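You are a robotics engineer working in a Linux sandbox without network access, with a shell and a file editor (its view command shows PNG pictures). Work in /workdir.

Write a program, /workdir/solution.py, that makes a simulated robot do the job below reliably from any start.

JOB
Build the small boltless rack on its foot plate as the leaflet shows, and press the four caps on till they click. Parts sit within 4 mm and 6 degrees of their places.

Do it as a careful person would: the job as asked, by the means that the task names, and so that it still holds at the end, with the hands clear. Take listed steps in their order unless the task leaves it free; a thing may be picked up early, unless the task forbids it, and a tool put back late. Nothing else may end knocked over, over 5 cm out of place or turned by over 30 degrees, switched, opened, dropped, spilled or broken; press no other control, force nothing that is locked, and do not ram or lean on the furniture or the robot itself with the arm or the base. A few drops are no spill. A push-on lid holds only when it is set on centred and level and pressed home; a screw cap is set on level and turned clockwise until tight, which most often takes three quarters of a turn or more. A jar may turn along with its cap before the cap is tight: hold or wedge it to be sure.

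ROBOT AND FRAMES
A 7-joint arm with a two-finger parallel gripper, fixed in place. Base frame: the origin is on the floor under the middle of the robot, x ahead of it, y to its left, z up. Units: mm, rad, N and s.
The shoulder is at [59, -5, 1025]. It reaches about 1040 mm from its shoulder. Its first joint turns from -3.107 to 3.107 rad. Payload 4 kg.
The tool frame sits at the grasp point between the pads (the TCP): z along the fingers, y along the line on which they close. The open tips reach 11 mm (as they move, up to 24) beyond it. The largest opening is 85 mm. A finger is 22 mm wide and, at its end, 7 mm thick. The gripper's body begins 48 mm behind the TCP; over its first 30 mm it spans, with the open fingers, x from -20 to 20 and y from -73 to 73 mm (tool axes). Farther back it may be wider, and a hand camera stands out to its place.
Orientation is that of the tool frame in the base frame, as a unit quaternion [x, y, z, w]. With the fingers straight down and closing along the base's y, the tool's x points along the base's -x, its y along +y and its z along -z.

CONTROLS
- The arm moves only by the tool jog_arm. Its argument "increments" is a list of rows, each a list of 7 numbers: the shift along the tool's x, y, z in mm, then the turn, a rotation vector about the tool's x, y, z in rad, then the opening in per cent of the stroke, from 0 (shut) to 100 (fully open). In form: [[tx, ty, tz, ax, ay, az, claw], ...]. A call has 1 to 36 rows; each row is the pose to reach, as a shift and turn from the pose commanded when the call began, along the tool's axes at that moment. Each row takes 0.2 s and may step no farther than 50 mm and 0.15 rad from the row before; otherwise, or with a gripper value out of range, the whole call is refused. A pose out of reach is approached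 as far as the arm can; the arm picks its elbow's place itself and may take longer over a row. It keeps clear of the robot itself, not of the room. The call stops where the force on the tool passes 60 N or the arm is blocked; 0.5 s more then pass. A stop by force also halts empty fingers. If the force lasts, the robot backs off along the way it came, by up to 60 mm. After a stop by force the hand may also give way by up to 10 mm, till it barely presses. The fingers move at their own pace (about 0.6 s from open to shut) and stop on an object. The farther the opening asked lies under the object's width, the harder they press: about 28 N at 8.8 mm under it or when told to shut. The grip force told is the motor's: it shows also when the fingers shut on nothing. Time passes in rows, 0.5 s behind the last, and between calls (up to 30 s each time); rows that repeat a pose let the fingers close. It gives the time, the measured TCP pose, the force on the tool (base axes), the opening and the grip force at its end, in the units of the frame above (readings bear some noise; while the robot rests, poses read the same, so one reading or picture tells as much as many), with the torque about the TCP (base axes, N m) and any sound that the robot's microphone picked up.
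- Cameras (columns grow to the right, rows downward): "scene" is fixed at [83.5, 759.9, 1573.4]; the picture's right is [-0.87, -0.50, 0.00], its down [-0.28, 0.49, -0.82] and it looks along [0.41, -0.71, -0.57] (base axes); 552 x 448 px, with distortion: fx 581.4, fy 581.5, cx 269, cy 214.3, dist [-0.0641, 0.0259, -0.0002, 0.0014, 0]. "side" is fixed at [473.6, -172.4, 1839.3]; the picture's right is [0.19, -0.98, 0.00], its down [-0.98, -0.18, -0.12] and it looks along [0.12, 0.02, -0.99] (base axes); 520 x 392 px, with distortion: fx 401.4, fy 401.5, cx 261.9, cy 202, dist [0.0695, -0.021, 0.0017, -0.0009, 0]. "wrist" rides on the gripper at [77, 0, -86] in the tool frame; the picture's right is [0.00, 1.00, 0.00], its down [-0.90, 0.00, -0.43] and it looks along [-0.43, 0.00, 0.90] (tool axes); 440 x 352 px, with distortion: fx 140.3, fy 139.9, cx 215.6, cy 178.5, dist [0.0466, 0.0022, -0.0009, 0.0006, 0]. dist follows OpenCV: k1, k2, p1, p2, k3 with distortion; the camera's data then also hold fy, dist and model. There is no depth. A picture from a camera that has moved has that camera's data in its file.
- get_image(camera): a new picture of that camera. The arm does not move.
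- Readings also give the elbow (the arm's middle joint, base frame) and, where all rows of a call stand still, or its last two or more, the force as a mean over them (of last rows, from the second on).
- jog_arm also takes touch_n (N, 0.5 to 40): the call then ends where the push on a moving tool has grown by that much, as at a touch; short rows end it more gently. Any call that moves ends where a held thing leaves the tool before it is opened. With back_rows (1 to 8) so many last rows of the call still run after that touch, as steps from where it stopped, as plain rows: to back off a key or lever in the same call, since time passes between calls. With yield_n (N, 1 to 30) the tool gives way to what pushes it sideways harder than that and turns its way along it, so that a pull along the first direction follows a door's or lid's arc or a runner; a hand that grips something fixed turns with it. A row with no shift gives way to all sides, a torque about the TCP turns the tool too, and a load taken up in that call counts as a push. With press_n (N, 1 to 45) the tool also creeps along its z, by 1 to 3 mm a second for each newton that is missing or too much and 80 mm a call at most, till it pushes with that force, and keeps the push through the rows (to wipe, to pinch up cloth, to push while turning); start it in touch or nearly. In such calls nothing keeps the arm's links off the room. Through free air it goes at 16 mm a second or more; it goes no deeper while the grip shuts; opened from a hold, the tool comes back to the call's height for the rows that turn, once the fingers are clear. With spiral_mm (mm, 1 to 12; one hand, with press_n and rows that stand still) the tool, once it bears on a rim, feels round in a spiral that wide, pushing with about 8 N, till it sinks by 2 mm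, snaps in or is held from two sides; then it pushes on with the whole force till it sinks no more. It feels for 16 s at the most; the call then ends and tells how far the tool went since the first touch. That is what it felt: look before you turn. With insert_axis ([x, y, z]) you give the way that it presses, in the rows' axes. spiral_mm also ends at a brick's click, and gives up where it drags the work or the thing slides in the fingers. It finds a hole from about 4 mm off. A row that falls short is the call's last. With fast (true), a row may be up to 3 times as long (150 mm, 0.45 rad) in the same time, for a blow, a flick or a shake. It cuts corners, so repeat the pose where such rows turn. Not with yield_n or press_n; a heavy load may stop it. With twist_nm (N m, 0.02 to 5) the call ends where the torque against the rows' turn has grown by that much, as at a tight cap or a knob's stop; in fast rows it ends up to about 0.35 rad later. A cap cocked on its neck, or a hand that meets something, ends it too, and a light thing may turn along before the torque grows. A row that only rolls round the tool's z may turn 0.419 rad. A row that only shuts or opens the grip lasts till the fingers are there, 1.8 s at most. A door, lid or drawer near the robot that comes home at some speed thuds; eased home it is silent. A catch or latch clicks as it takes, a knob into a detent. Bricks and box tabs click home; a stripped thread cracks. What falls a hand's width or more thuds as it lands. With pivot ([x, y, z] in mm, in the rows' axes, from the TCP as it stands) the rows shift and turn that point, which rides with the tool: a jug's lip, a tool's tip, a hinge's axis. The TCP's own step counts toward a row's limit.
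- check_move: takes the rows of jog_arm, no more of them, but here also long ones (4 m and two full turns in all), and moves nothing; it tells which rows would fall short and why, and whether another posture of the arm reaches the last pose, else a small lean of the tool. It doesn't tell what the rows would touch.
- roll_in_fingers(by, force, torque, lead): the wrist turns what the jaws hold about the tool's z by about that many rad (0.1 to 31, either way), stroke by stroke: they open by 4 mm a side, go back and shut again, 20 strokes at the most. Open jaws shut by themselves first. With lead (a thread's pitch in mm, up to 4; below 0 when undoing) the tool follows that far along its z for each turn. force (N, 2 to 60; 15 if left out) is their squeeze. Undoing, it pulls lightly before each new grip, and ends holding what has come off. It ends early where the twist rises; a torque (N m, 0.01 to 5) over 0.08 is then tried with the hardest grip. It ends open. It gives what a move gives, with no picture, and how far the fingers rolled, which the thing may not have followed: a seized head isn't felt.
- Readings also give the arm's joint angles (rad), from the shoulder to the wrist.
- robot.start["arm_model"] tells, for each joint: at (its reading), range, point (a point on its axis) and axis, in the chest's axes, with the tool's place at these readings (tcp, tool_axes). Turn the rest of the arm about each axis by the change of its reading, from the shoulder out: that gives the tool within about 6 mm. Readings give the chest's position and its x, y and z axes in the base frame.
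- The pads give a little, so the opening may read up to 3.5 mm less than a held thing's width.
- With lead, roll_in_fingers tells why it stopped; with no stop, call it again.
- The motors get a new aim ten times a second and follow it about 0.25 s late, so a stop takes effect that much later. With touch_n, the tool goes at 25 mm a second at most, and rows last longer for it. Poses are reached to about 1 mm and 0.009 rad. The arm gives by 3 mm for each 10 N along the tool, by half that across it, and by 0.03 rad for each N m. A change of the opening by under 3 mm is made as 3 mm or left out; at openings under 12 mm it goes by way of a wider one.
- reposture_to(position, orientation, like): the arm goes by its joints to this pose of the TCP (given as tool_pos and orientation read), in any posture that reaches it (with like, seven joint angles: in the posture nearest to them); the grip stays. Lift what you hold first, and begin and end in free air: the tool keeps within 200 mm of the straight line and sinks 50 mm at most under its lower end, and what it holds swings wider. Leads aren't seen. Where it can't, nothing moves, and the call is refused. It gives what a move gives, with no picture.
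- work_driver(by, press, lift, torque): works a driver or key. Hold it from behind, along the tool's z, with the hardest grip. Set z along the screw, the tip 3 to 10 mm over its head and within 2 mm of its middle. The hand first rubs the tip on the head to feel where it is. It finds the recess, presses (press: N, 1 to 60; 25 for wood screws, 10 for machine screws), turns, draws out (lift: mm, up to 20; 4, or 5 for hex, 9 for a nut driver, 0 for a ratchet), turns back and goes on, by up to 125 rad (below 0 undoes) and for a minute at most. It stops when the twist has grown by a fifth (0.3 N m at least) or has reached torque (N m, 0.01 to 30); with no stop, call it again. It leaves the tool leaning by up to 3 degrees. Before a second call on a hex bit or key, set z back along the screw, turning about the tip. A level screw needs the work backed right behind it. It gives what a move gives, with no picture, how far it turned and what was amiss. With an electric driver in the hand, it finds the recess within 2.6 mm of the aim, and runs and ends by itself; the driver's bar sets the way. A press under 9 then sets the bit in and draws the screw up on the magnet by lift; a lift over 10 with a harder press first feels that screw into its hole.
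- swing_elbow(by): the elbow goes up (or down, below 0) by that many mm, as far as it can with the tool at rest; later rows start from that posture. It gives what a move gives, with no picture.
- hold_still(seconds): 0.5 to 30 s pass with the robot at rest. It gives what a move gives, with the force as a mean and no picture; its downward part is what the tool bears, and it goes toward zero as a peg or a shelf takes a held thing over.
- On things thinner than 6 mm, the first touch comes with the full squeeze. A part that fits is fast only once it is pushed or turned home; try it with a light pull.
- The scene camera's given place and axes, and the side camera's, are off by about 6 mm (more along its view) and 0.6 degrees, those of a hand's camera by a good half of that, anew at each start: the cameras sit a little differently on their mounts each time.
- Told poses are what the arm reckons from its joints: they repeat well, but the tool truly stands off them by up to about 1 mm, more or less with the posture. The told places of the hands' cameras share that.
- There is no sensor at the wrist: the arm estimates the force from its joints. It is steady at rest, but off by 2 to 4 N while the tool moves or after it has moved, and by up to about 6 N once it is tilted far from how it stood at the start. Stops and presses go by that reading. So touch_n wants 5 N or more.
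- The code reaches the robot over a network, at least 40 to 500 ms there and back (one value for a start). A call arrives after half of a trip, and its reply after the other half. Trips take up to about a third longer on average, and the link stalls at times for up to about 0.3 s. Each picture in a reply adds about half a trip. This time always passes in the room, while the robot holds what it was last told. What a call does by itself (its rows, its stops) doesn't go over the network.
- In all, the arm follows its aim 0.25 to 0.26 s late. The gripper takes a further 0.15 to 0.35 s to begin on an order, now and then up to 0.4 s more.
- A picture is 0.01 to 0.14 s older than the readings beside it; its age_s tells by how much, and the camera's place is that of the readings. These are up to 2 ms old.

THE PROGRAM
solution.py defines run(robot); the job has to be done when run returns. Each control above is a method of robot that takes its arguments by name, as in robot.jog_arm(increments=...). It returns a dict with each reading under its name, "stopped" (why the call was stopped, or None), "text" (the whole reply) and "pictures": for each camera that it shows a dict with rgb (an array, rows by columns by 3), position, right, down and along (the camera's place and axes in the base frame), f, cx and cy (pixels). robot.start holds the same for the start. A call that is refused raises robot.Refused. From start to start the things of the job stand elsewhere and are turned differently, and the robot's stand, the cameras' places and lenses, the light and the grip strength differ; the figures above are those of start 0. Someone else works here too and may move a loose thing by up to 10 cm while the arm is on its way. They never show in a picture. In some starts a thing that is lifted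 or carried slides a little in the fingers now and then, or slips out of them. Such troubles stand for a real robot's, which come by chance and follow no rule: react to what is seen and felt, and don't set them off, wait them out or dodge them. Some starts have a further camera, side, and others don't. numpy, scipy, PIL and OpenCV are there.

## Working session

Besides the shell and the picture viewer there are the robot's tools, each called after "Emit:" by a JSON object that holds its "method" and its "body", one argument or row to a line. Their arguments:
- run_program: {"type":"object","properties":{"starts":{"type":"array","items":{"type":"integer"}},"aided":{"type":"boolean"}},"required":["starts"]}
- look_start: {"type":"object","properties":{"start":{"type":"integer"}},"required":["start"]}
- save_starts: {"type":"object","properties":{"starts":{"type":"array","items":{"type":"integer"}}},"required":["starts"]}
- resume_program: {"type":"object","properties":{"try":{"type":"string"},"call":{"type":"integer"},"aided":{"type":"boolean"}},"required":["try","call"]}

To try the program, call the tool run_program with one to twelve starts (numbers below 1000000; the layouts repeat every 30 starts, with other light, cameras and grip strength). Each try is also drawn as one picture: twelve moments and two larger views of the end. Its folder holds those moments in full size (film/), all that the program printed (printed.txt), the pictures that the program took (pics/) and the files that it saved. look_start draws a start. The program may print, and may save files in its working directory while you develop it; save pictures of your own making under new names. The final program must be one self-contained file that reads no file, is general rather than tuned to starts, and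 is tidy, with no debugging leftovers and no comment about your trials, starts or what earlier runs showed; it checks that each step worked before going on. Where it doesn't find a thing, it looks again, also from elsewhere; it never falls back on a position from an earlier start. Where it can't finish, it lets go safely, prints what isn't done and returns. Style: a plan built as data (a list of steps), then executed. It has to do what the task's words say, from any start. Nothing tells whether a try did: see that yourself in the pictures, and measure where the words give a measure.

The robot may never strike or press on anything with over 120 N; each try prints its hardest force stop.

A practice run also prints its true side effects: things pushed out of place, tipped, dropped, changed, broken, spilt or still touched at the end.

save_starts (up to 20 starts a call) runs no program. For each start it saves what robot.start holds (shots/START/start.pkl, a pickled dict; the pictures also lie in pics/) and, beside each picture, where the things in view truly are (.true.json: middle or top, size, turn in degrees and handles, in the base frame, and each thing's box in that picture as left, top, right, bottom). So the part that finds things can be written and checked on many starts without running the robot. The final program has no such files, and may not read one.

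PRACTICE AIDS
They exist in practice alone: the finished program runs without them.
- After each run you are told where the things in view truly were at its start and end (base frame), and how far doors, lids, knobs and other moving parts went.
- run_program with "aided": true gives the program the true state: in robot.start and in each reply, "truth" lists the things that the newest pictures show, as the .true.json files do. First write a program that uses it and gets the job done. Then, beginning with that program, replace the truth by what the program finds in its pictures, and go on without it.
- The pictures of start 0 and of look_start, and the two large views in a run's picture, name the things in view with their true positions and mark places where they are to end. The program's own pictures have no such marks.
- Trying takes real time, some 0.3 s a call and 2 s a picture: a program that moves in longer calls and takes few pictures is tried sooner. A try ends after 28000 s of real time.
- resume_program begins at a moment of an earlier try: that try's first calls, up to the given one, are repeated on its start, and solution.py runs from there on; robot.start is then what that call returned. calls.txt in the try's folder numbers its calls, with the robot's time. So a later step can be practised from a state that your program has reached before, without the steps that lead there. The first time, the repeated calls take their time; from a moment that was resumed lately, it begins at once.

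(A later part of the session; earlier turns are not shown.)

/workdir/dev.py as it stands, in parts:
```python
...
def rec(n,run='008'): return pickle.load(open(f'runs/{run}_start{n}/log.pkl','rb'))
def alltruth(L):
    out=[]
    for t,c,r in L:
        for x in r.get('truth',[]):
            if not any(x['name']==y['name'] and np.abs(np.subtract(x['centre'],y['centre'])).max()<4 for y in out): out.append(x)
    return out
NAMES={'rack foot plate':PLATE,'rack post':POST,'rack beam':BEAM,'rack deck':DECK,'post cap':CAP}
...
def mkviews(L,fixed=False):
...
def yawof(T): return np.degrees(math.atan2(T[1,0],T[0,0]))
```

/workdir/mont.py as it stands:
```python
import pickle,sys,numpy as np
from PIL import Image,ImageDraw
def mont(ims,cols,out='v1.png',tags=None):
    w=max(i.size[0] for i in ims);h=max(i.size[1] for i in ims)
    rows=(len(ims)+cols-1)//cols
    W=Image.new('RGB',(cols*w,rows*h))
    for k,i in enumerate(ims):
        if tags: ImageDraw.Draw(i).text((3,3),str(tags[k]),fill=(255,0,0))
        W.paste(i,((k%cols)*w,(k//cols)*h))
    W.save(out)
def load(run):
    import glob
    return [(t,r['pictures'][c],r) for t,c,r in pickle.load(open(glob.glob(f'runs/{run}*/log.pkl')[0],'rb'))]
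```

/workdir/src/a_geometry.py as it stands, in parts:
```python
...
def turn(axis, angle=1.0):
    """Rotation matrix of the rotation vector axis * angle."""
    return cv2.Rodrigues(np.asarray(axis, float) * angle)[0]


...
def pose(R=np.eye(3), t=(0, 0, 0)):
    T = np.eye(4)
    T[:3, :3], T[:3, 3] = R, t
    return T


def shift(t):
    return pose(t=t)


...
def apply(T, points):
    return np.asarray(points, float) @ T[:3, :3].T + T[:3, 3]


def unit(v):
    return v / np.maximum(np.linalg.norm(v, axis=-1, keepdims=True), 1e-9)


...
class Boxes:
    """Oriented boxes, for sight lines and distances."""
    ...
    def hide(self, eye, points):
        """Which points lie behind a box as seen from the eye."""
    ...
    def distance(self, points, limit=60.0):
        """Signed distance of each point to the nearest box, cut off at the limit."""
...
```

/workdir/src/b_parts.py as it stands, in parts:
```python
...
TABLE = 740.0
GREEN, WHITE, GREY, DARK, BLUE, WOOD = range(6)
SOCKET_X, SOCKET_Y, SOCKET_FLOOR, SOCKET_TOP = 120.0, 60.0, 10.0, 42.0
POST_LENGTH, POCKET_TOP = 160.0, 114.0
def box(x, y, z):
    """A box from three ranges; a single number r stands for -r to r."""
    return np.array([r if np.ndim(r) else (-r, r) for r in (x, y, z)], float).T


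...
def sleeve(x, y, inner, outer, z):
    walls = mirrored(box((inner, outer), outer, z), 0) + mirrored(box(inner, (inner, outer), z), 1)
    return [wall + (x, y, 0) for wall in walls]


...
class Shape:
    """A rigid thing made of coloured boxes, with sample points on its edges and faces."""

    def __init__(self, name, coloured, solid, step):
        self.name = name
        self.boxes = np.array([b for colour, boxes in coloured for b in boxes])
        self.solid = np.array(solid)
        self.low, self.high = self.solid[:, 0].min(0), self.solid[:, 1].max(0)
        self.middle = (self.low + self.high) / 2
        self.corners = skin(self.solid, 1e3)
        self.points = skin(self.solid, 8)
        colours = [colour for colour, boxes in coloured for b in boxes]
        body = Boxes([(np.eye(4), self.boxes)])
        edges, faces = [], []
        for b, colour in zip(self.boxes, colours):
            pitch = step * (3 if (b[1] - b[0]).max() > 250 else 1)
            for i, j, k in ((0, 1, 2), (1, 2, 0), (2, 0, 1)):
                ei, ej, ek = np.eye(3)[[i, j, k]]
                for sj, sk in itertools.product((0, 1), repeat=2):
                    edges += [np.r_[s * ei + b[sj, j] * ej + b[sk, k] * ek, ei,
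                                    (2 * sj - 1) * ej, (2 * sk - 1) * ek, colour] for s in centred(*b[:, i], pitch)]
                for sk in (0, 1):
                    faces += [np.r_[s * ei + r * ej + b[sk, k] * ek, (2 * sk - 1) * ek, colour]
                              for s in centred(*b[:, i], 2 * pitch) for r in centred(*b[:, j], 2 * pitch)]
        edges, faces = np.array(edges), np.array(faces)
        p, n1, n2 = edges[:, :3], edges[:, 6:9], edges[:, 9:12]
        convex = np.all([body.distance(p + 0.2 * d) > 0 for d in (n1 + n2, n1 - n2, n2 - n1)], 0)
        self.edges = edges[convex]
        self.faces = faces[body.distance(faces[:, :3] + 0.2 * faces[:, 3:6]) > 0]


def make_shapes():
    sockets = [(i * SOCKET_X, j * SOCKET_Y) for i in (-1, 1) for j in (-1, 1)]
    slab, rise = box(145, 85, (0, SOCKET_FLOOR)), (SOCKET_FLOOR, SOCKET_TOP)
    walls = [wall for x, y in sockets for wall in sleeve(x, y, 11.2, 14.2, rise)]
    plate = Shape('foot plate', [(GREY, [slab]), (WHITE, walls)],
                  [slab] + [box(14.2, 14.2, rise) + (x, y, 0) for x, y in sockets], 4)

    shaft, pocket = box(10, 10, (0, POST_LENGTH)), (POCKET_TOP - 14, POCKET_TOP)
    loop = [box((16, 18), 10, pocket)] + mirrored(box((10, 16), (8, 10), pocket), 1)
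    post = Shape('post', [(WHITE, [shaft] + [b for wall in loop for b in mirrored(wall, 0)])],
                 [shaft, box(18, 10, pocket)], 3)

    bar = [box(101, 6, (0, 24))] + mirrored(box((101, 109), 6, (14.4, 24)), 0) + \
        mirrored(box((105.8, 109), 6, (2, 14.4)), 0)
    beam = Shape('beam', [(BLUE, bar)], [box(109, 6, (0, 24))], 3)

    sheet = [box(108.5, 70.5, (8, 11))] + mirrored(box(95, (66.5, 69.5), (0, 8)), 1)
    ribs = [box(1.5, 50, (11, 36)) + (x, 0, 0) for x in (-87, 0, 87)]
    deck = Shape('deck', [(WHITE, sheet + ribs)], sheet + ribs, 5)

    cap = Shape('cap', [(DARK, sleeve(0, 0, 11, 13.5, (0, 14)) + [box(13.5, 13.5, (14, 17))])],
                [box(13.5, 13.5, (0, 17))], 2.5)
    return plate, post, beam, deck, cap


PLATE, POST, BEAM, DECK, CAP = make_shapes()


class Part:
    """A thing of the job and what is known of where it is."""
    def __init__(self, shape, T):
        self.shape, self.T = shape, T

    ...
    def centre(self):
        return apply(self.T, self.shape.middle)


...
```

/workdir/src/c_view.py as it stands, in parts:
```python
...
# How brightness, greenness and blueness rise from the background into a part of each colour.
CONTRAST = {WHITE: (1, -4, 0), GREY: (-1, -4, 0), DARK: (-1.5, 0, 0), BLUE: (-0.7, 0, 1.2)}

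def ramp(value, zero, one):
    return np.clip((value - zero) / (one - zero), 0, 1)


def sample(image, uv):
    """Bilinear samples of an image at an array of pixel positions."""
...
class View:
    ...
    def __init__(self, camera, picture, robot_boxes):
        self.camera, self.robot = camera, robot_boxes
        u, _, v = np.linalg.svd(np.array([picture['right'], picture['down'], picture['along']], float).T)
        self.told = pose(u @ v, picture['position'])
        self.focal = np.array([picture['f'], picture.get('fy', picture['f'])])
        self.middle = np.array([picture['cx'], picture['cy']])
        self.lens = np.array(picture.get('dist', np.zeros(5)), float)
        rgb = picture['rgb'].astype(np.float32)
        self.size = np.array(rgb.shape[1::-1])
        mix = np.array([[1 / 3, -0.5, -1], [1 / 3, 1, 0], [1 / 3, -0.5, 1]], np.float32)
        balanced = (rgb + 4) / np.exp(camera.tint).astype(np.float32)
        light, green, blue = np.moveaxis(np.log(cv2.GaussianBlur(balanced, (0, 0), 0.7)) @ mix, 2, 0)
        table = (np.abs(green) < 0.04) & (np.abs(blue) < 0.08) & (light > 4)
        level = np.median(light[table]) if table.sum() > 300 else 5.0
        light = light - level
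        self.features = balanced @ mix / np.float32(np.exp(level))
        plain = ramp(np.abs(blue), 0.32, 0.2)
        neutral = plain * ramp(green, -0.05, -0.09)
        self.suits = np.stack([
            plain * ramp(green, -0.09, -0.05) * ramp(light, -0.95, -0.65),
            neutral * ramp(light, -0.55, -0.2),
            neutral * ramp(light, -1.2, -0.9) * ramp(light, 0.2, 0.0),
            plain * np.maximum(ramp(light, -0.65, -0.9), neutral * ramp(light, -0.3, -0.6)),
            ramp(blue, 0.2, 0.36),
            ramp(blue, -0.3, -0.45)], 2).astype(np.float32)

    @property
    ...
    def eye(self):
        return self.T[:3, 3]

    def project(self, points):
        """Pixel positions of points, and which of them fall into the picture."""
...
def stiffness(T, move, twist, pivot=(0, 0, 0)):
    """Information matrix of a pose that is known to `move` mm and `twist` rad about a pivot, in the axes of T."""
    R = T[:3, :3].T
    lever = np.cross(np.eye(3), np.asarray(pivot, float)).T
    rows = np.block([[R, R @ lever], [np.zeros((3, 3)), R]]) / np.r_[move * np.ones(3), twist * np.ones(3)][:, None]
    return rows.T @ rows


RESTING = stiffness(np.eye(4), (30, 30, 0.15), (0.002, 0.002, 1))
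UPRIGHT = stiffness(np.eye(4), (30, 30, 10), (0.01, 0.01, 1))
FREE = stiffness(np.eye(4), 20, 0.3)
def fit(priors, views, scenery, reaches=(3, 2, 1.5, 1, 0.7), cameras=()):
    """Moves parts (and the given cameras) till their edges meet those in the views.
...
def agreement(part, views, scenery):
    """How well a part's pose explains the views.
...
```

View /workdir/v1.png

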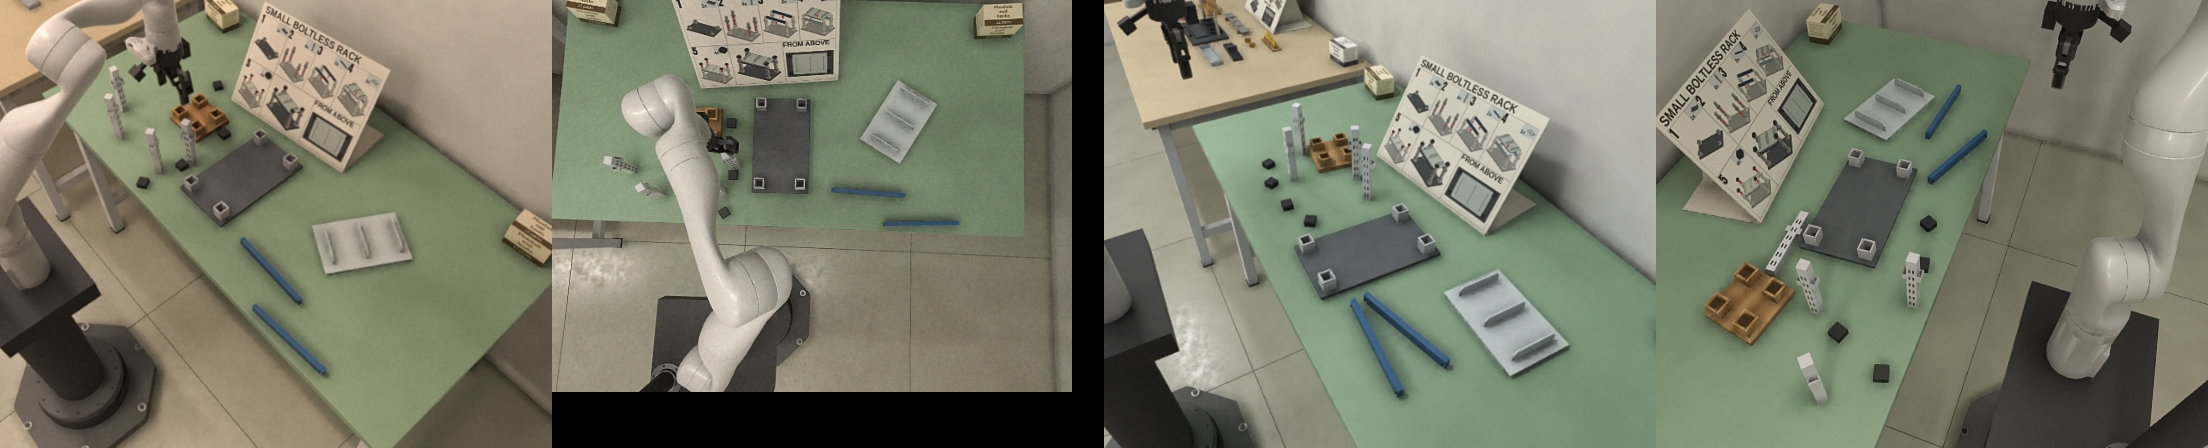

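```bash
cd /workdir && python - <<'EOF'
s=open('src/b_parts.py').read()
s=s.replace("SOCKET_FLOOR, SOCKET_TOP = 120.0, 60.0, 10.0, 42.0","SOCKET_FLOOR, SOCKET_TOP = 120.0, 60.0, 12.0, 42.0")
s=s.replace("for x in (-87, 0, 87)","for x in (-85.3, 0, 85.3)").replace("sleeve(x, y, 11.2, 14.2, rise)","sleeve(x, y, 11.1, 14.5, rise)").replace("box(14.2, 14.2, rise)","box(14.5, 14.5, rise)")
s=s.replace('''    return plate, post, beam, deck, cap


PLATE, POST, BEAM, DECK, CAP = make_shapes()
''','''
    holder = Shape('post holder', [(WOOD, [box(65, 60, (0, 16))])], [box(65, 60, (0, 16))] + [
        box(17, 17, (16, 40)) + (i * 35, j * 32, 0) for i in (-1, 1) for j in (-1, 1)], 6)
    leaflet = Shape('leaflet', [(WHITE, [box(210, (0, 1), (0, 325))])], [box(210, (0, 150), (0, 325))], 5)
    return plate, post, beam, deck, cap, holder, leaflet


PLATE, POST, BEAM, DECK, CAP, HOLDER, LEAFLET = make_shapes()
LEAFLET_LEAN = 0.62
WANTED = {PLATE: 1, LEAFLET: 1, HOLDER: 1, DECK: 1, BEAM: 2, POST: 4, CAP: 4}
''')
s=s.replace("""    def __init__(self, name, coloured, solid, step):
        self.name = name
""","""    def __init__(self, name, coloured, solid, step):
        self.name, self.colour = name, coloured[0][0]
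""")
open('src/b_parts.py','w').write(s)
s=open('src/c_view.py').read()
s=s.replace("""            ramp(blue, -0.3, -0.45)], 2).astype(np.float32)
""","""            ramp(blue, -0.3, -0.45),
            np.ones_like(light)], 2).astype(np.float32)
        self.clear = self.suits * self.unhidden()[..., None]

    def unhidden(self):
        \"\"\"Mask of the pixels that the hand does not cover.\"\"\"
        pixels = np.stack(np.meshgrid(*[np.arange(1.5, n, 4) for n in self.size]), -1)
        flat = cv2.undistortPoints((pixels.reshape(-1, 1, 2) - self.middle) / self.focal, np.eye(3), self.lens)[:, 0]
        covered = self.robot.hide(self.eye, apply(self.T, 400 * np.c_[flat, np.ones(len(flat))]))
        covered = cv2.dilate(covered.reshape(pixels.shape[:2]).astype(np.uint8), np.ones((3, 3)))
        return 1 - cv2.resize(covered, tuple(self.size), interpolation=cv2.INTER_NEAREST)
""")
open('src/c_view.py','w').write(s)
EOF
cat > src/d_find.py <<'EOF'
# ---------------------------------------------------------------- finding things

CELL = 4.0
FLOOR_PLAN = np.stack(np.meshgrid(np.arange(40, 1160, CELL), np.arange(-880, 880, CELL), indexing='ij'), -1)
LAYERS = TABLE + np.arange(4, 200, CELL)


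def at_height(xy, z):
    return np.concatenate([xy, np.full(xy.shape[:-1] + (1,), z)], -1)


def evidence(points, views, blockers=Boxes([])):
    """For each point and colour, the share of the views of it that show this colour; and their number."""
    flat = points.reshape(-1, 3)
    total = np.zeros((len(flat), 7), np.float32)
    for view in views:
        uv, seen = view.project(flat)
        seen[seen] = ~blockers.hide(view.eye, flat[seen])
        total[seen] += sample(view.clear, uv[seen])
    total = total.reshape(points.shape[:-1] + (7,))
    return total[..., :6] / np.maximum(total[..., 6:], 1), total[..., 6]


def table_top(views):
    """Mask of the table on the floor plan."""
    green = ndimage.binary_opening(evidence(at_height(FLOOR_PLAN, TABLE), views)[0][..., GREEN] > 0.6, iterations=3)
    labels, count = ndimage.label(green)
    sizes = np.bincount(labels.ravel())
    mask = np.zeros(green.shape, np.uint8)
    cells = np.argwhere(green & (sizes[labels] > 0.1 * sizes[1:].max(initial=0)))
    if len(cells):
        cv2.fillConvexPoly(mask, cv2.convexHull(cells[:, ::-1].astype(np.int32)), 1)
    return mask > 0


def quality(part, views, scenery):
    """One figure for how well the views bear a part's pose out; about 0.8 where it is right."""
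    outline, colour, judged = agreement(part, views, scenery)
    return outline * ramp(colour, 0.2, 0.6) * ramp(judged, 5, 25)


def best_fit(shape, guesses, prior, views, scenery):
    """Fits each guessed pose, and returns the part that fits best with its quality."""
    fitted = []
    for T in guesses:
        part = Part(shape, T)
        near = sorted((v for v in views if sample(v.clear, v.project(part.centre[None])[0])[0, 6] > 0.5
                       and v.project(part.centre)[1]), key=lambda v: np.linalg.norm(v.eye - part.centre))[:8]
        fit({part: prior}, near, scenery, (3, 2, 1.5, 1))
        fitted.append((quality(part, near, scenery), len(fitted), part, near))
    finalists = []
    for _, _, part, near in sorted(fitted, reverse=True)[:3]:
        fit({part: prior}, near, scenery, (1.5, 1, 0.7))
        finalists.append((quality(part, views, scenery), len(finalists), part))
    score, _, part = max(finalists)
    return part, score


def overlaps(part, others):
    """Whether a part would lie deep inside another one."""
    solids = Boxes([(p.T, p.shape.boxes if p.shape in (PLATE, LEAFLET) else p.shape.solid) for p in others])
    core = part.shape.middle + 0.6 * (part.shape.points - part.shape.middle)
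    return np.mean(solids.distance(apply(part.T, core)) < 0) > 0.3


def rectangles(patch, half, count=3):
    """The best places (x, y, yaw) for a rectangle in a map of a colour."""
    span = np.arange(-(n := math.ceil((np.hypot(*half) + 20) / CELL)), n + 1) * CELL
    dx, dy = np.meshgrid(span, span, indexing='ij')
    best, yaws = np.full(patch.shape, -1.0), np.zeros(patch.shape)
    for yaw in np.arange(0, np.pi, np.pi / 60):
        c, s = math.cos(yaw), math.sin(yaw)
        beyond = np.maximum(np.abs(c * dx + s * dy) - half[0], np.abs(c * dy - s * dx) - half[1])
        inside, rim, ring = beyond < 0, (beyond < 0) & (beyond > -16), (beyond >= 0) & (beyond < 16)
        kernel = 0.5 * inside / inside.sum() + 0.5 * rim / rim.sum() - 0.8 * ring / ring.sum()
        score = cv2.filter2D(patch, -1, kernel.astype(np.float32), borderType=cv2.BORDER_CONSTANT)
        yaws[score > best] = yaw
        best = np.maximum(best, score)
    peaks = np.argwhere((best == ndimage.maximum_filter(best, 15)) & (best > 0.2))
    peaks = sorted(map(tuple, peaks), key=lambda cell: -best[cell])[:count]
    return [(*FLOOR_PLAN[cell], yaws[cell]) for cell in peaks]


def find_flat(shape, views, known, table):
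    """Looks for the plate, the deck, the holder or the leaflet."""
    solids = Boxes([(p.T, p.shape.solid) for p in known])
    half = (210, 20) if shape is LEAFLET else shape.high[:2]
    for lift in (0, 25, 130, 165) if shape is DECK else (0,):
        points = at_height(FLOOR_PLAN[table], TABLE + lift + (2 if shape is LEAFLET else 12))
        patch = np.zeros(table.shape, np.float32)
        patch[table] = evidence(points, views)[0][:, shape.colour] * (solids.distance(points, 5) > 0)
        guesses = []
        for x, y, yaw in rectangles(patch, half):
            if shape is LEAFLET:
                yaw += np.pi * (y * math.cos(yaw) < x * math.sin(yaw))
                foot = pose(turn(Z, yaw), (x, y, TABLE)) @ pose(turn(X, -LEAFLET_LEAN), (0, -20, 0))
                guesses += [foot @ shift((slide, 0, 0)) for slide in (-15, 0, 15)]
            else:
                turns = (0, np.pi / 2) if shape is HOLDER else (0,)
                guesses += [pose(turn(Z, yaw + more), (x, y, TABLE + lift)) for more in turns]
        if guesses:
            part, score = best_fit(shape, guesses, FREE if shape is DECK else RESTING, views, known)
            if score > (0.15 if shape is LEAFLET else 0.35) and not overlaps(part, known):
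                return part
    return None


def carve(views, region):
    """Indices of the cells over a region of the floor plan through which the table is not seen."""
    columns = np.argwhere(region)
    cells = []
    for k, z in enumerate(LAYERS):
        left, green = np.arange(len(columns)), np.zeros(len(columns))
        points = at_height(FLOOR_PLAN[region], z)
        for view in views:
            uv, seen = view.project(points[left])
            green[left[seen]] += sample(view.clear, uv[seen])[:, GREEN]
            left = left[green[left] < 1.5]
        cells.append(np.c_[columns[left], np.full(len(left), k)])
    return np.concatenate(cells)


def slender_cells(colour, cells, views, known):
    """Centres and weights of the cells that belong to something small of a colour, not yet known."""
    points = np.c_[FLOOR_PLAN[cells[:, 0], cells[:, 1]], LAYERS[cells[:, 2]]]
    share = evidence(points, views)[0][:, colour]
    maybe = share > 0.25
    maybe[maybe] = Boxes([(p.T, p.shape.solid) for p in known]).distance(points[maybe], 5) > 3
    cells, points = cells[maybe], points[maybe]
    share, count = evidence(points, views, Boxes([(p.T, p.shape.solid) for p in known]))
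    volume = np.zeros(FLOOR_PLAN.shape[:2] + LAYERS.shape, np.float32)
    volume[tuple(cells.T)] = ramp(share[:, colour], 0.4, 0.9) * (count > 1.5)
    contrast = ndimage.uniform_filter(volume, 3) - 1.5 * ndimage.uniform_filter(volume, 15, mode='constant')
    weight = contrast[tuple(cells.T)]
    return points[weight > 0.15], weight[weight > 0.15]


def strongest_rod(points, weight, length, rng):
    """Middle, axis and members of the rod of that length which holds most of the weighted points."""
    seeds = points[rng.choice(len(points), (2, 6000), p=weight / weight.sum())]
    spans = np.linalg.norm(seeds[1] - seeds[0], axis=1)
    pairs = seeds[:, (spans > 0.25 * length) & (spans < length)][:, :500]
    middles = np.r_[pairs.mean(0), at_height(seeds[0, :100, :2], TABLE + length / 2)]
    axes = np.r_[unit(pairs[1] - pairs[0]), np.tile(Z, (100, 1))]

    def members(middle, axis, radius):
        along = (points - middle) @ axis
        return (np.abs(along) < length / 2 + 6) & (((points - middle) ** 2).sum(1) - along ** 2 < radius ** 2)

    middle, axis = max(zip(middles, axes), key=lambda rod: weight[members(*rod, 10)].sum())
    for _ in range(4):
        inside = members(middle, axis, 15)
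        if inside.sum() < 5:
            break
        mean = np.average(points[inside], 0, weight[inside])
        axis = np.linalg.eigh(np.cov(points[inside].T, aweights=weight[inside]))[1][:, 2]
        middle = mean + axis * np.percentile((points[inside] - mean) @ axis, (2, 98)).mean()
    return middle, axis, members(middle, axis, 18)


def rod_guesses(shape, middle, axis):
    """Poses of a post or beam round a rod, and the prior to fit them with."""
    if shape is POST and abs(axis[2]) > 0.96:
        return [pose(turn(Z, yaw), (*middle[:2], TABLE + base))
                for yaw in np.arange(6) * np.pi / 6 for base in (0, 15)], UPRIGHT
    guesses = []
    for direction in (axis, -axis) if shape is POST else (axis,):
        side = unit(np.cross(Z, direction) + 1e-6)
        up = np.cross(direction, side)
        for roll in (0, 0.8, np.pi / 2, 2.4) if shape is POST else np.arange(4) * np.pi / 2:
            frame = np.c_[side, up, direction] if shape is POST else np.c_[direction, side, up]
            T = pose(turn(direction, roll) @ frame, middle) @ shift(-shape.middle)
            sunk = TABLE - apply(T, shape.corners)[:, 2].min()
            guesses += [shift(Z * rise) @ T for rise in ((sunk, 0) if -12 < sunk < -4 else (max(sunk, 0),))]
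    return guesses, FREE


def cap_guesses(middle):
    lies = [np.eye(3), turn(X, np.pi / 2)]
    guesses = []
    for lie, yaws in zip(lies, (3, 6)):
        for yaw in np.arange(yaws) * np.pi / 6:
            T = pose(turn(Z, yaw) @ lie, middle) @ shift(-CAP.middle)
            guesses.append(shift(Z * max(TABLE - apply(T, CAP.corners)[:, 2].min(), -3)) @ T)
    return guesses, stiffness(np.eye(4), 10, (0.1, 0.1, 1))


def settle(part):
    """Removes a small fitted tilt, and sets the part on the table if it is that near to it."""
    R = part.T[:3, :3]
    k = np.abs(R[2]).argmax()
    tilt = np.cross(R[:, k] * np.sign(R[2, k]), Z)
    if np.linalg.norm(tilt) < 2.5 / (part.shape.high - part.shape.low).max():
        part.T = shift(part.centre) @ pose(turn(tilt)) @ shift(-part.centre) @ part.T
    hover = apply(part.T, part.shape.corners)[:, 2].min() - TABLE
    if hover < 2.5:
        part.T = shift(-hover * Z) @ part.T


def find_small(shape, count, cells, views, known):
    """Looks for so many posts, beams or caps, however they lie."""
    points, weight = slender_cells(shape.colour, cells, views, known)
    rng, found = np.random.default_rng(len(points)), []
    for _ in range(count + 5):
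        if len(found) == count or len(points) < 10:
            break
        if shape is CAP:
            near = np.linalg.norm(points - points[weight.argmax()], axis=1) < 18
            middle = np.average(points[near], 0, weight[near])
            used, (guesses, prior) = np.linalg.norm(points - middle, axis=1) < 24, cap_guesses(middle)
        else:
            middle, axis, used = strongest_rod(points, weight, (shape.high - shape.low).max(), rng)
            guesses, prior = rod_guesses(shape, middle, axis)
        part, score = best_fit(shape, guesses, prior, views, known + found)
        if score > 0.45 and not overlaps(part, known + found):
            settle(part)
            found.append(part)
            used |= Boxes([(part.T, shape.solid)]).distance(points) < 8
        points, weight = points[~used], weight[~used]
    return found


def find_missing(parts, views, table, region):
    """Adds to the list of parts whatever of the job is not in it and shows in the views."""
    cells = None
    for shape, count in WANTED.items():
        missing = count - sum(p.shape is shape for p in parts)
        if missing and shape in (POST, BEAM, CAP):
            cells = carve(views, region) if cells is None else cells
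            parts += find_small(shape, missing, cells, views, parts)
        elif missing and (part := find_flat(shape, views, parts, table)):
            if shape is DECK:
                settle(part)
            parts.append(part)


EOF
cat >> dev.py <<'EOF'
NAMES2=dict(NAMES); NAMES2.update({'post holder':HOLDER,'rack leaflet':LEAFLET})
def compare(parts,T,verbose=False):
    out=[];used=set()
    for x in T:
        s=NAMES2.get(x['name'])
        if s is None: continue
        c=[p for p in parts if p.shape is s]
        def cen(p):
            P=apply(p.T,s.boxes.reshape(-1,3) if s is LEAFLET else s.corners); return p.centre if s is not LEAFLET else apply(p.T,[0,0,162])
        if not c: out.append('MISS '+s.name+str(x['centre'])); continue
        p=min(c,key=lambda p:np.linalg.norm(cen(p)-x['centre'])); d=cen(p)-x['centre']
        if np.linalg.norm(d)>25: out.append('MISS '+s.name+str(x['centre'])); continue
        used.add(p); tilt=np.degrees(np.arccos(np.clip(p.T[2,2],-1,1)))
        per=90 if s is CAP else 180
        dy=(yawof(p.T)-x['yaw']+per/2)%per-per/2 if x['tilt']<30 else 0
        if s is LEAFLET: tilt=0
        if verbose or np.abs(d).max()>(8 if s is LEAFLET else 2.5) or abs(dy)>4 or abs(tilt-x['tilt'])>3: out.append('%s%s d%s y%.1f t%.0f/%d'%(s.name,np.round(x['centre']).astype(int).tolist(),np.round(d,1).tolist(),dy,tilt,x['tilt']))
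    out+=['EXTRA %s %s'%(p.shape.name,np.round(p.centre).tolist()) for p in parts if p not in used]
    return out
EOF
cat > tdet.py <<'EOF'
exec(open('/workdir/dev.py').read())
_bf=best_fit
VERB=os.environ.get('V')
def best_fit(*a):
    t=time.time(); p,s=_bf(*a)
    if VERB: print('    bf',p.shape.name,np.round(p.centre),'%.2f'%s,np.array(agreement(p,a[3],a[4])),'%.1fs'%(time.time()-t))
    return p,s
for n in map(int,sys.argv[1:]):
    L=rec(n); t=time.time(); cams,V=mkviews(L); V=V[:12]
    table=table_top(V); parts=[]
    for s in (PLATE,DECK):
        p=find_flat(s,V,parts,table)
        if p: parts.append(p)
    fit({p:RESTING for p in parts},V,[],(3,2,1.5,1,1,0.7),[cams['wrist']])
    region=ndimage.binary_dilation(table,iterations=3)&(np.hypot(FLOOR_PLAN[...,0]-60,FLOOR_PLAN[...,1])<960)
    find_missing(parts,V,table,region)
    print(n,'%.0fs'%(time.time()-t),len(parts),compare(parts,alltruth(L)))
    pickle.dump([(p.shape.name,p.T) for p in parts],open(f'/tmp/parts{n}.pkl','wb'))
EOF
V=1 python tdet.py 0 17
```

```text
    bf foot plate [ 673. -151.  761.] 0.57 [   0.57    0.81 1086.13] 0.4s
    bf deck [ 759. -477.  758.] 0.55 [  0.55   0.96 818.81] 0.2s
    bf leaflet [1065. -173.  829.] 0.62 [  0.62   0.93 131.07] 0.1sTraceback (most recent call last):
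  File "/workdir/tdet.py", line 16, in <module>
    find_missing(parts,V,table,region)
    ~~~~~~~~~~~~^^^^^^^^^^^^^^^^^^^^^^
  File "/workdir/src/d_find.py", line 231, in find_missing
    elif missing and (part := find_flat(shape, views, parts, table)):
                              ~~~~~~~~~^^^^^^^^^^^^^^^^^^^^^^^^^^^^
  File "/workdir/src/d_find.py", line 102, in find_flat
    part, score = best_fit(shape, guesses, FREE if shape is DECK else RESTING, views, known)
                  ~~~~~~~~^^^^^^^^^^^^^^^^^^^^^^^^^^^^^^^^^^^^^^^^^^^^^^^^^^^^^^^^^^^^^^^^^^
  File "/workdir/tdet.py", line 5, in best_fit
    t=time.time(); p,s=_bf(*a)
                       ~~~^^^^
  File "/workdir/src/d_find.py", line 49, in best_fit
    fit({part: prior}, near, scenery, (3, 2, 1.5, 1))
    ~~~^^^^^^^^^^^^^^^^^^^^^^^^^^^^^^^^^^^^^^^^^^^^^^
  File "/workdir/src/c_view.py", line 192, in fit
    P, normal, found, weight, density = match_edges(view, parts[i].T, edges, reach)
                                        ~~~~~~~~~~~^^^^^^^^^^^^^^^^^^^^^^^^^^^^^^^^
  File "/workdir/src/c_view.py", line 143, in match_edges
    contrast = np.array([CONTRAST[c] if o else (1, 0, 0) for c, o in zip(colours, outline)])
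                         ~~~~~~~~^^^
KeyError: np.int64(5)
```

```bash
cd /workdir && python - <<'EOF'
s=open('src/c_view.py').read()
s=s.replace("""CONTRAST = {WHITE: (1, -4, 0), GREY: (-1, -4, 0), DARK: (-1.5, 0, 0), BLUE: (-0.7, 0, 1.2)}""",
"""CONTRAST = np.array([(0, 4, 0), (1, -4, 0), (-1, -4, 0), (-1.5, 0, 0), (-0.7, 0, 1.2), (0, 0, -1.2)])""")
s=s.replace("contrast = np.array([CONTRAST[c] if o else (1, 0, 0) for c, o in zip(colours, outline)])","contrast = np.where(outline[:, None], CONTRAST[colours], (1, 0, 0))")
open('src/c_view.py','w').write(s)
EOF
V=1 python tdet.py 0 17
```

```text
    bf foot plate [ 673. -151.  761.] 0.57 [   0.57    0.81 1086.13] 0.3s
    bf deck [ 759. -477.  758.] 0.55 [  0.55   0.96 818.81] 0.2s
    bf leaflet [1065. -173.  829.] 0.62 [  0.62   0.93 131.07] 0.1s
    bf post holder [773. 130. 760.] 0.58 [  0.58   0.93 426.31] 0.1s
    bf beam [ 626. -441.  751.] 0.83 [  0.83   0.94 691.86] 0.4s
    bf beam [ 555. -450.  752.] 0.86 [  0.86   0.93 710.26] 0.4s
    bf post [591. 185. 821.] 0.73 [  0.73   0.92 598.24] 0.5s
    bf post [575. 115. 837.] 0.80 [  0.8    0.9  578.93] 0.5s
    bf post [474. -22. 918.] 0.40 [  0.4    0.99 303.43] 0.2s
    bf post [662.  55. 820.] 0.73 [  0.73   0.89 660.23] 0.5s
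    bf post [474.  45. 907.] 0.36 [  0.36   0.96 345.2 ] 0.1s
    bf post [ 841. -145.  820.] 0.77 [  0.77   0.92 406.59] 0.4s
    bf cap [982. -49. 844.] 0.11 [  0.27   0.37 140.79] 0.1s
    bf cap [568.  49. 750.] 0.89 [  0.89   0.75 266.48] 0.5s
    bf cap [508. -72. 750.] 0.79 [  0.79   0.69 191.44] 0.4s
    bf cap [581. 116. 750.] 0.81 [  0.81   0.72 146.27] 0.4s
    bf cap [ 920. -345.  775.] 0.78 [  0.78   0.69 126.7 ] 0.2s
0 23s 14 ['post[592, 185, 820] d[-1.4, -0.2, 0.0] y-7.7 t0/0', 'MISS cap[930.0, 100.0, 748.0]', 'EXTRA cap [920.0, -345.0, 775.0]']
    bf foot plate [ 632. -139.  761.] 0.65 [  0.65   0.82 973.99] 0.4s
    bf deck [ 684. -523.  753.] 0.51 [  0.51   0.97 870.4 ] 0.2s
    bf leaflet [1005.  -92.  829.] 0.55 [  0.55   0.89 202.47] 0.1s
    bf post holder [590. 114. 760.] 0.67 [  0.67   0.98 390.1 ] 0.2s
    bf beam [ 472. -368.  751.] 0.90 [  0.9    0.91 678.85] 0.5s
    bf beam [ 639. -290.  751.] 0.89 [  0.89   0.92 629.23] 0.4s
    bf post [580. 273. 819.] 0.73 [  0.73   0.84 576.41] 0.6s
    bf post [687. -15. 755.] 0.66 [  0.66   0.79 885.91] 0.8s
    bf post [ 370. -259.  736.] 0.31 [  0.31   0.91 368.92] 0.4s
    bf post [478.   8. 820.] 0.70 [  0.7    0.87 491.  ] 0.5s
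    bf post [767.  36. 749.] 0.84 [  0.84   0.92 769.33] 0.4s
    bf cap [908.  19. 844.] 0.12 [ 0.27  0.38 95.18] 0.1s
    bf cap [465. 112. 748.] 0.94 [  0.94   0.73 205.01] 0.4s
    bf cap [435. -22. 748.] 0.95 [  0.95   0.66 176.28] 0.3s
    bf cap [500. 259. 748.] 0.94 [  0.94   0.62 172.67] 0.3s
    bf cap [784. 181. 747.] 0.93 [  0.93   0.78 221.2 ] 0.4s
17 29s 14 ['post[577, 273, 820] d[2.8, 0.3, 0.0] y-1.3 t0/0', 'beam[637, -290, 752] d[2.3, -0.4, 0.3] y0.4 t3/0', 'deck[682, -519, 758] d[1.7, -0.7, -4.5] y-0.0 t3/0', 'cap[781, 181, 748] d[2.8, 0.3, 0.5] y0.1 t0/0']
```

```bash
cd /workdir && cat >> dev.py <<'EOF'
SH={s.name:s for s in WANTED}
def loadparts(n): return [Part(SH[k],T) for k,T in pickle.load(open(f'/tmp/parts{n}.pkl','rb'))]
def wire(v,items,crop=None,sc=2,gamma=1):
    crop=crop or (0,0,*v.size)
    im=Image.fromarray(np.clip((v.rgb/255.)**gamma*255,0,255).astype('u1')).crop(crop); im=im.resize((im.size[0]*sc,im.size[1]*sc),Image.BICUBIC); d=ImageDraw.Draw(im)
    for T,boxes in items:
      for b in boxes:
        for i,j,k in ((0,1,2),(1,2,0),(2,0,1)):
            for sj in(0,1):
                for sk in (0,1):
                    P=np.zeros((20,3)); P[:,i]=np.linspace(b[0,i],b[1,i],20); P[:,j]=b[sj,j]; P[:,k]=b[sk,k]
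                    uv,ok=v.project(apply(T,P)); uv=(uv[ok]+.5-crop[:2])*sc
                    if len(uv)>1: d.line([tuple(x) for x in uv],fill=(255,0,0))
    return im
EOF
python - <<'EOF'
exec(open('/workdir/dev.py').read())
ims=[]
for n,ii in ((0,(8,9)),(17,(13,9))):
    L=rec(n); cams,V=mkviews(L); parts=loadparts(n)
    fit({p:RESTING for p in parts if p.shape is not LEAFLET},V,[],(3,2,1.5,1,1,0.7),[cams['wrist']])
    for i in ii: ims.append(wire(V[i],[(p.T,p.shape.boxes if p.shape is LEAFLET else p.shape.solid) for p in parts if p.shape in(LEAFLET,HOLDER,CAP)],(0,0,440,240)))
mont(ims,2,'v1.png')
EOF
```

```text
(no output)
```

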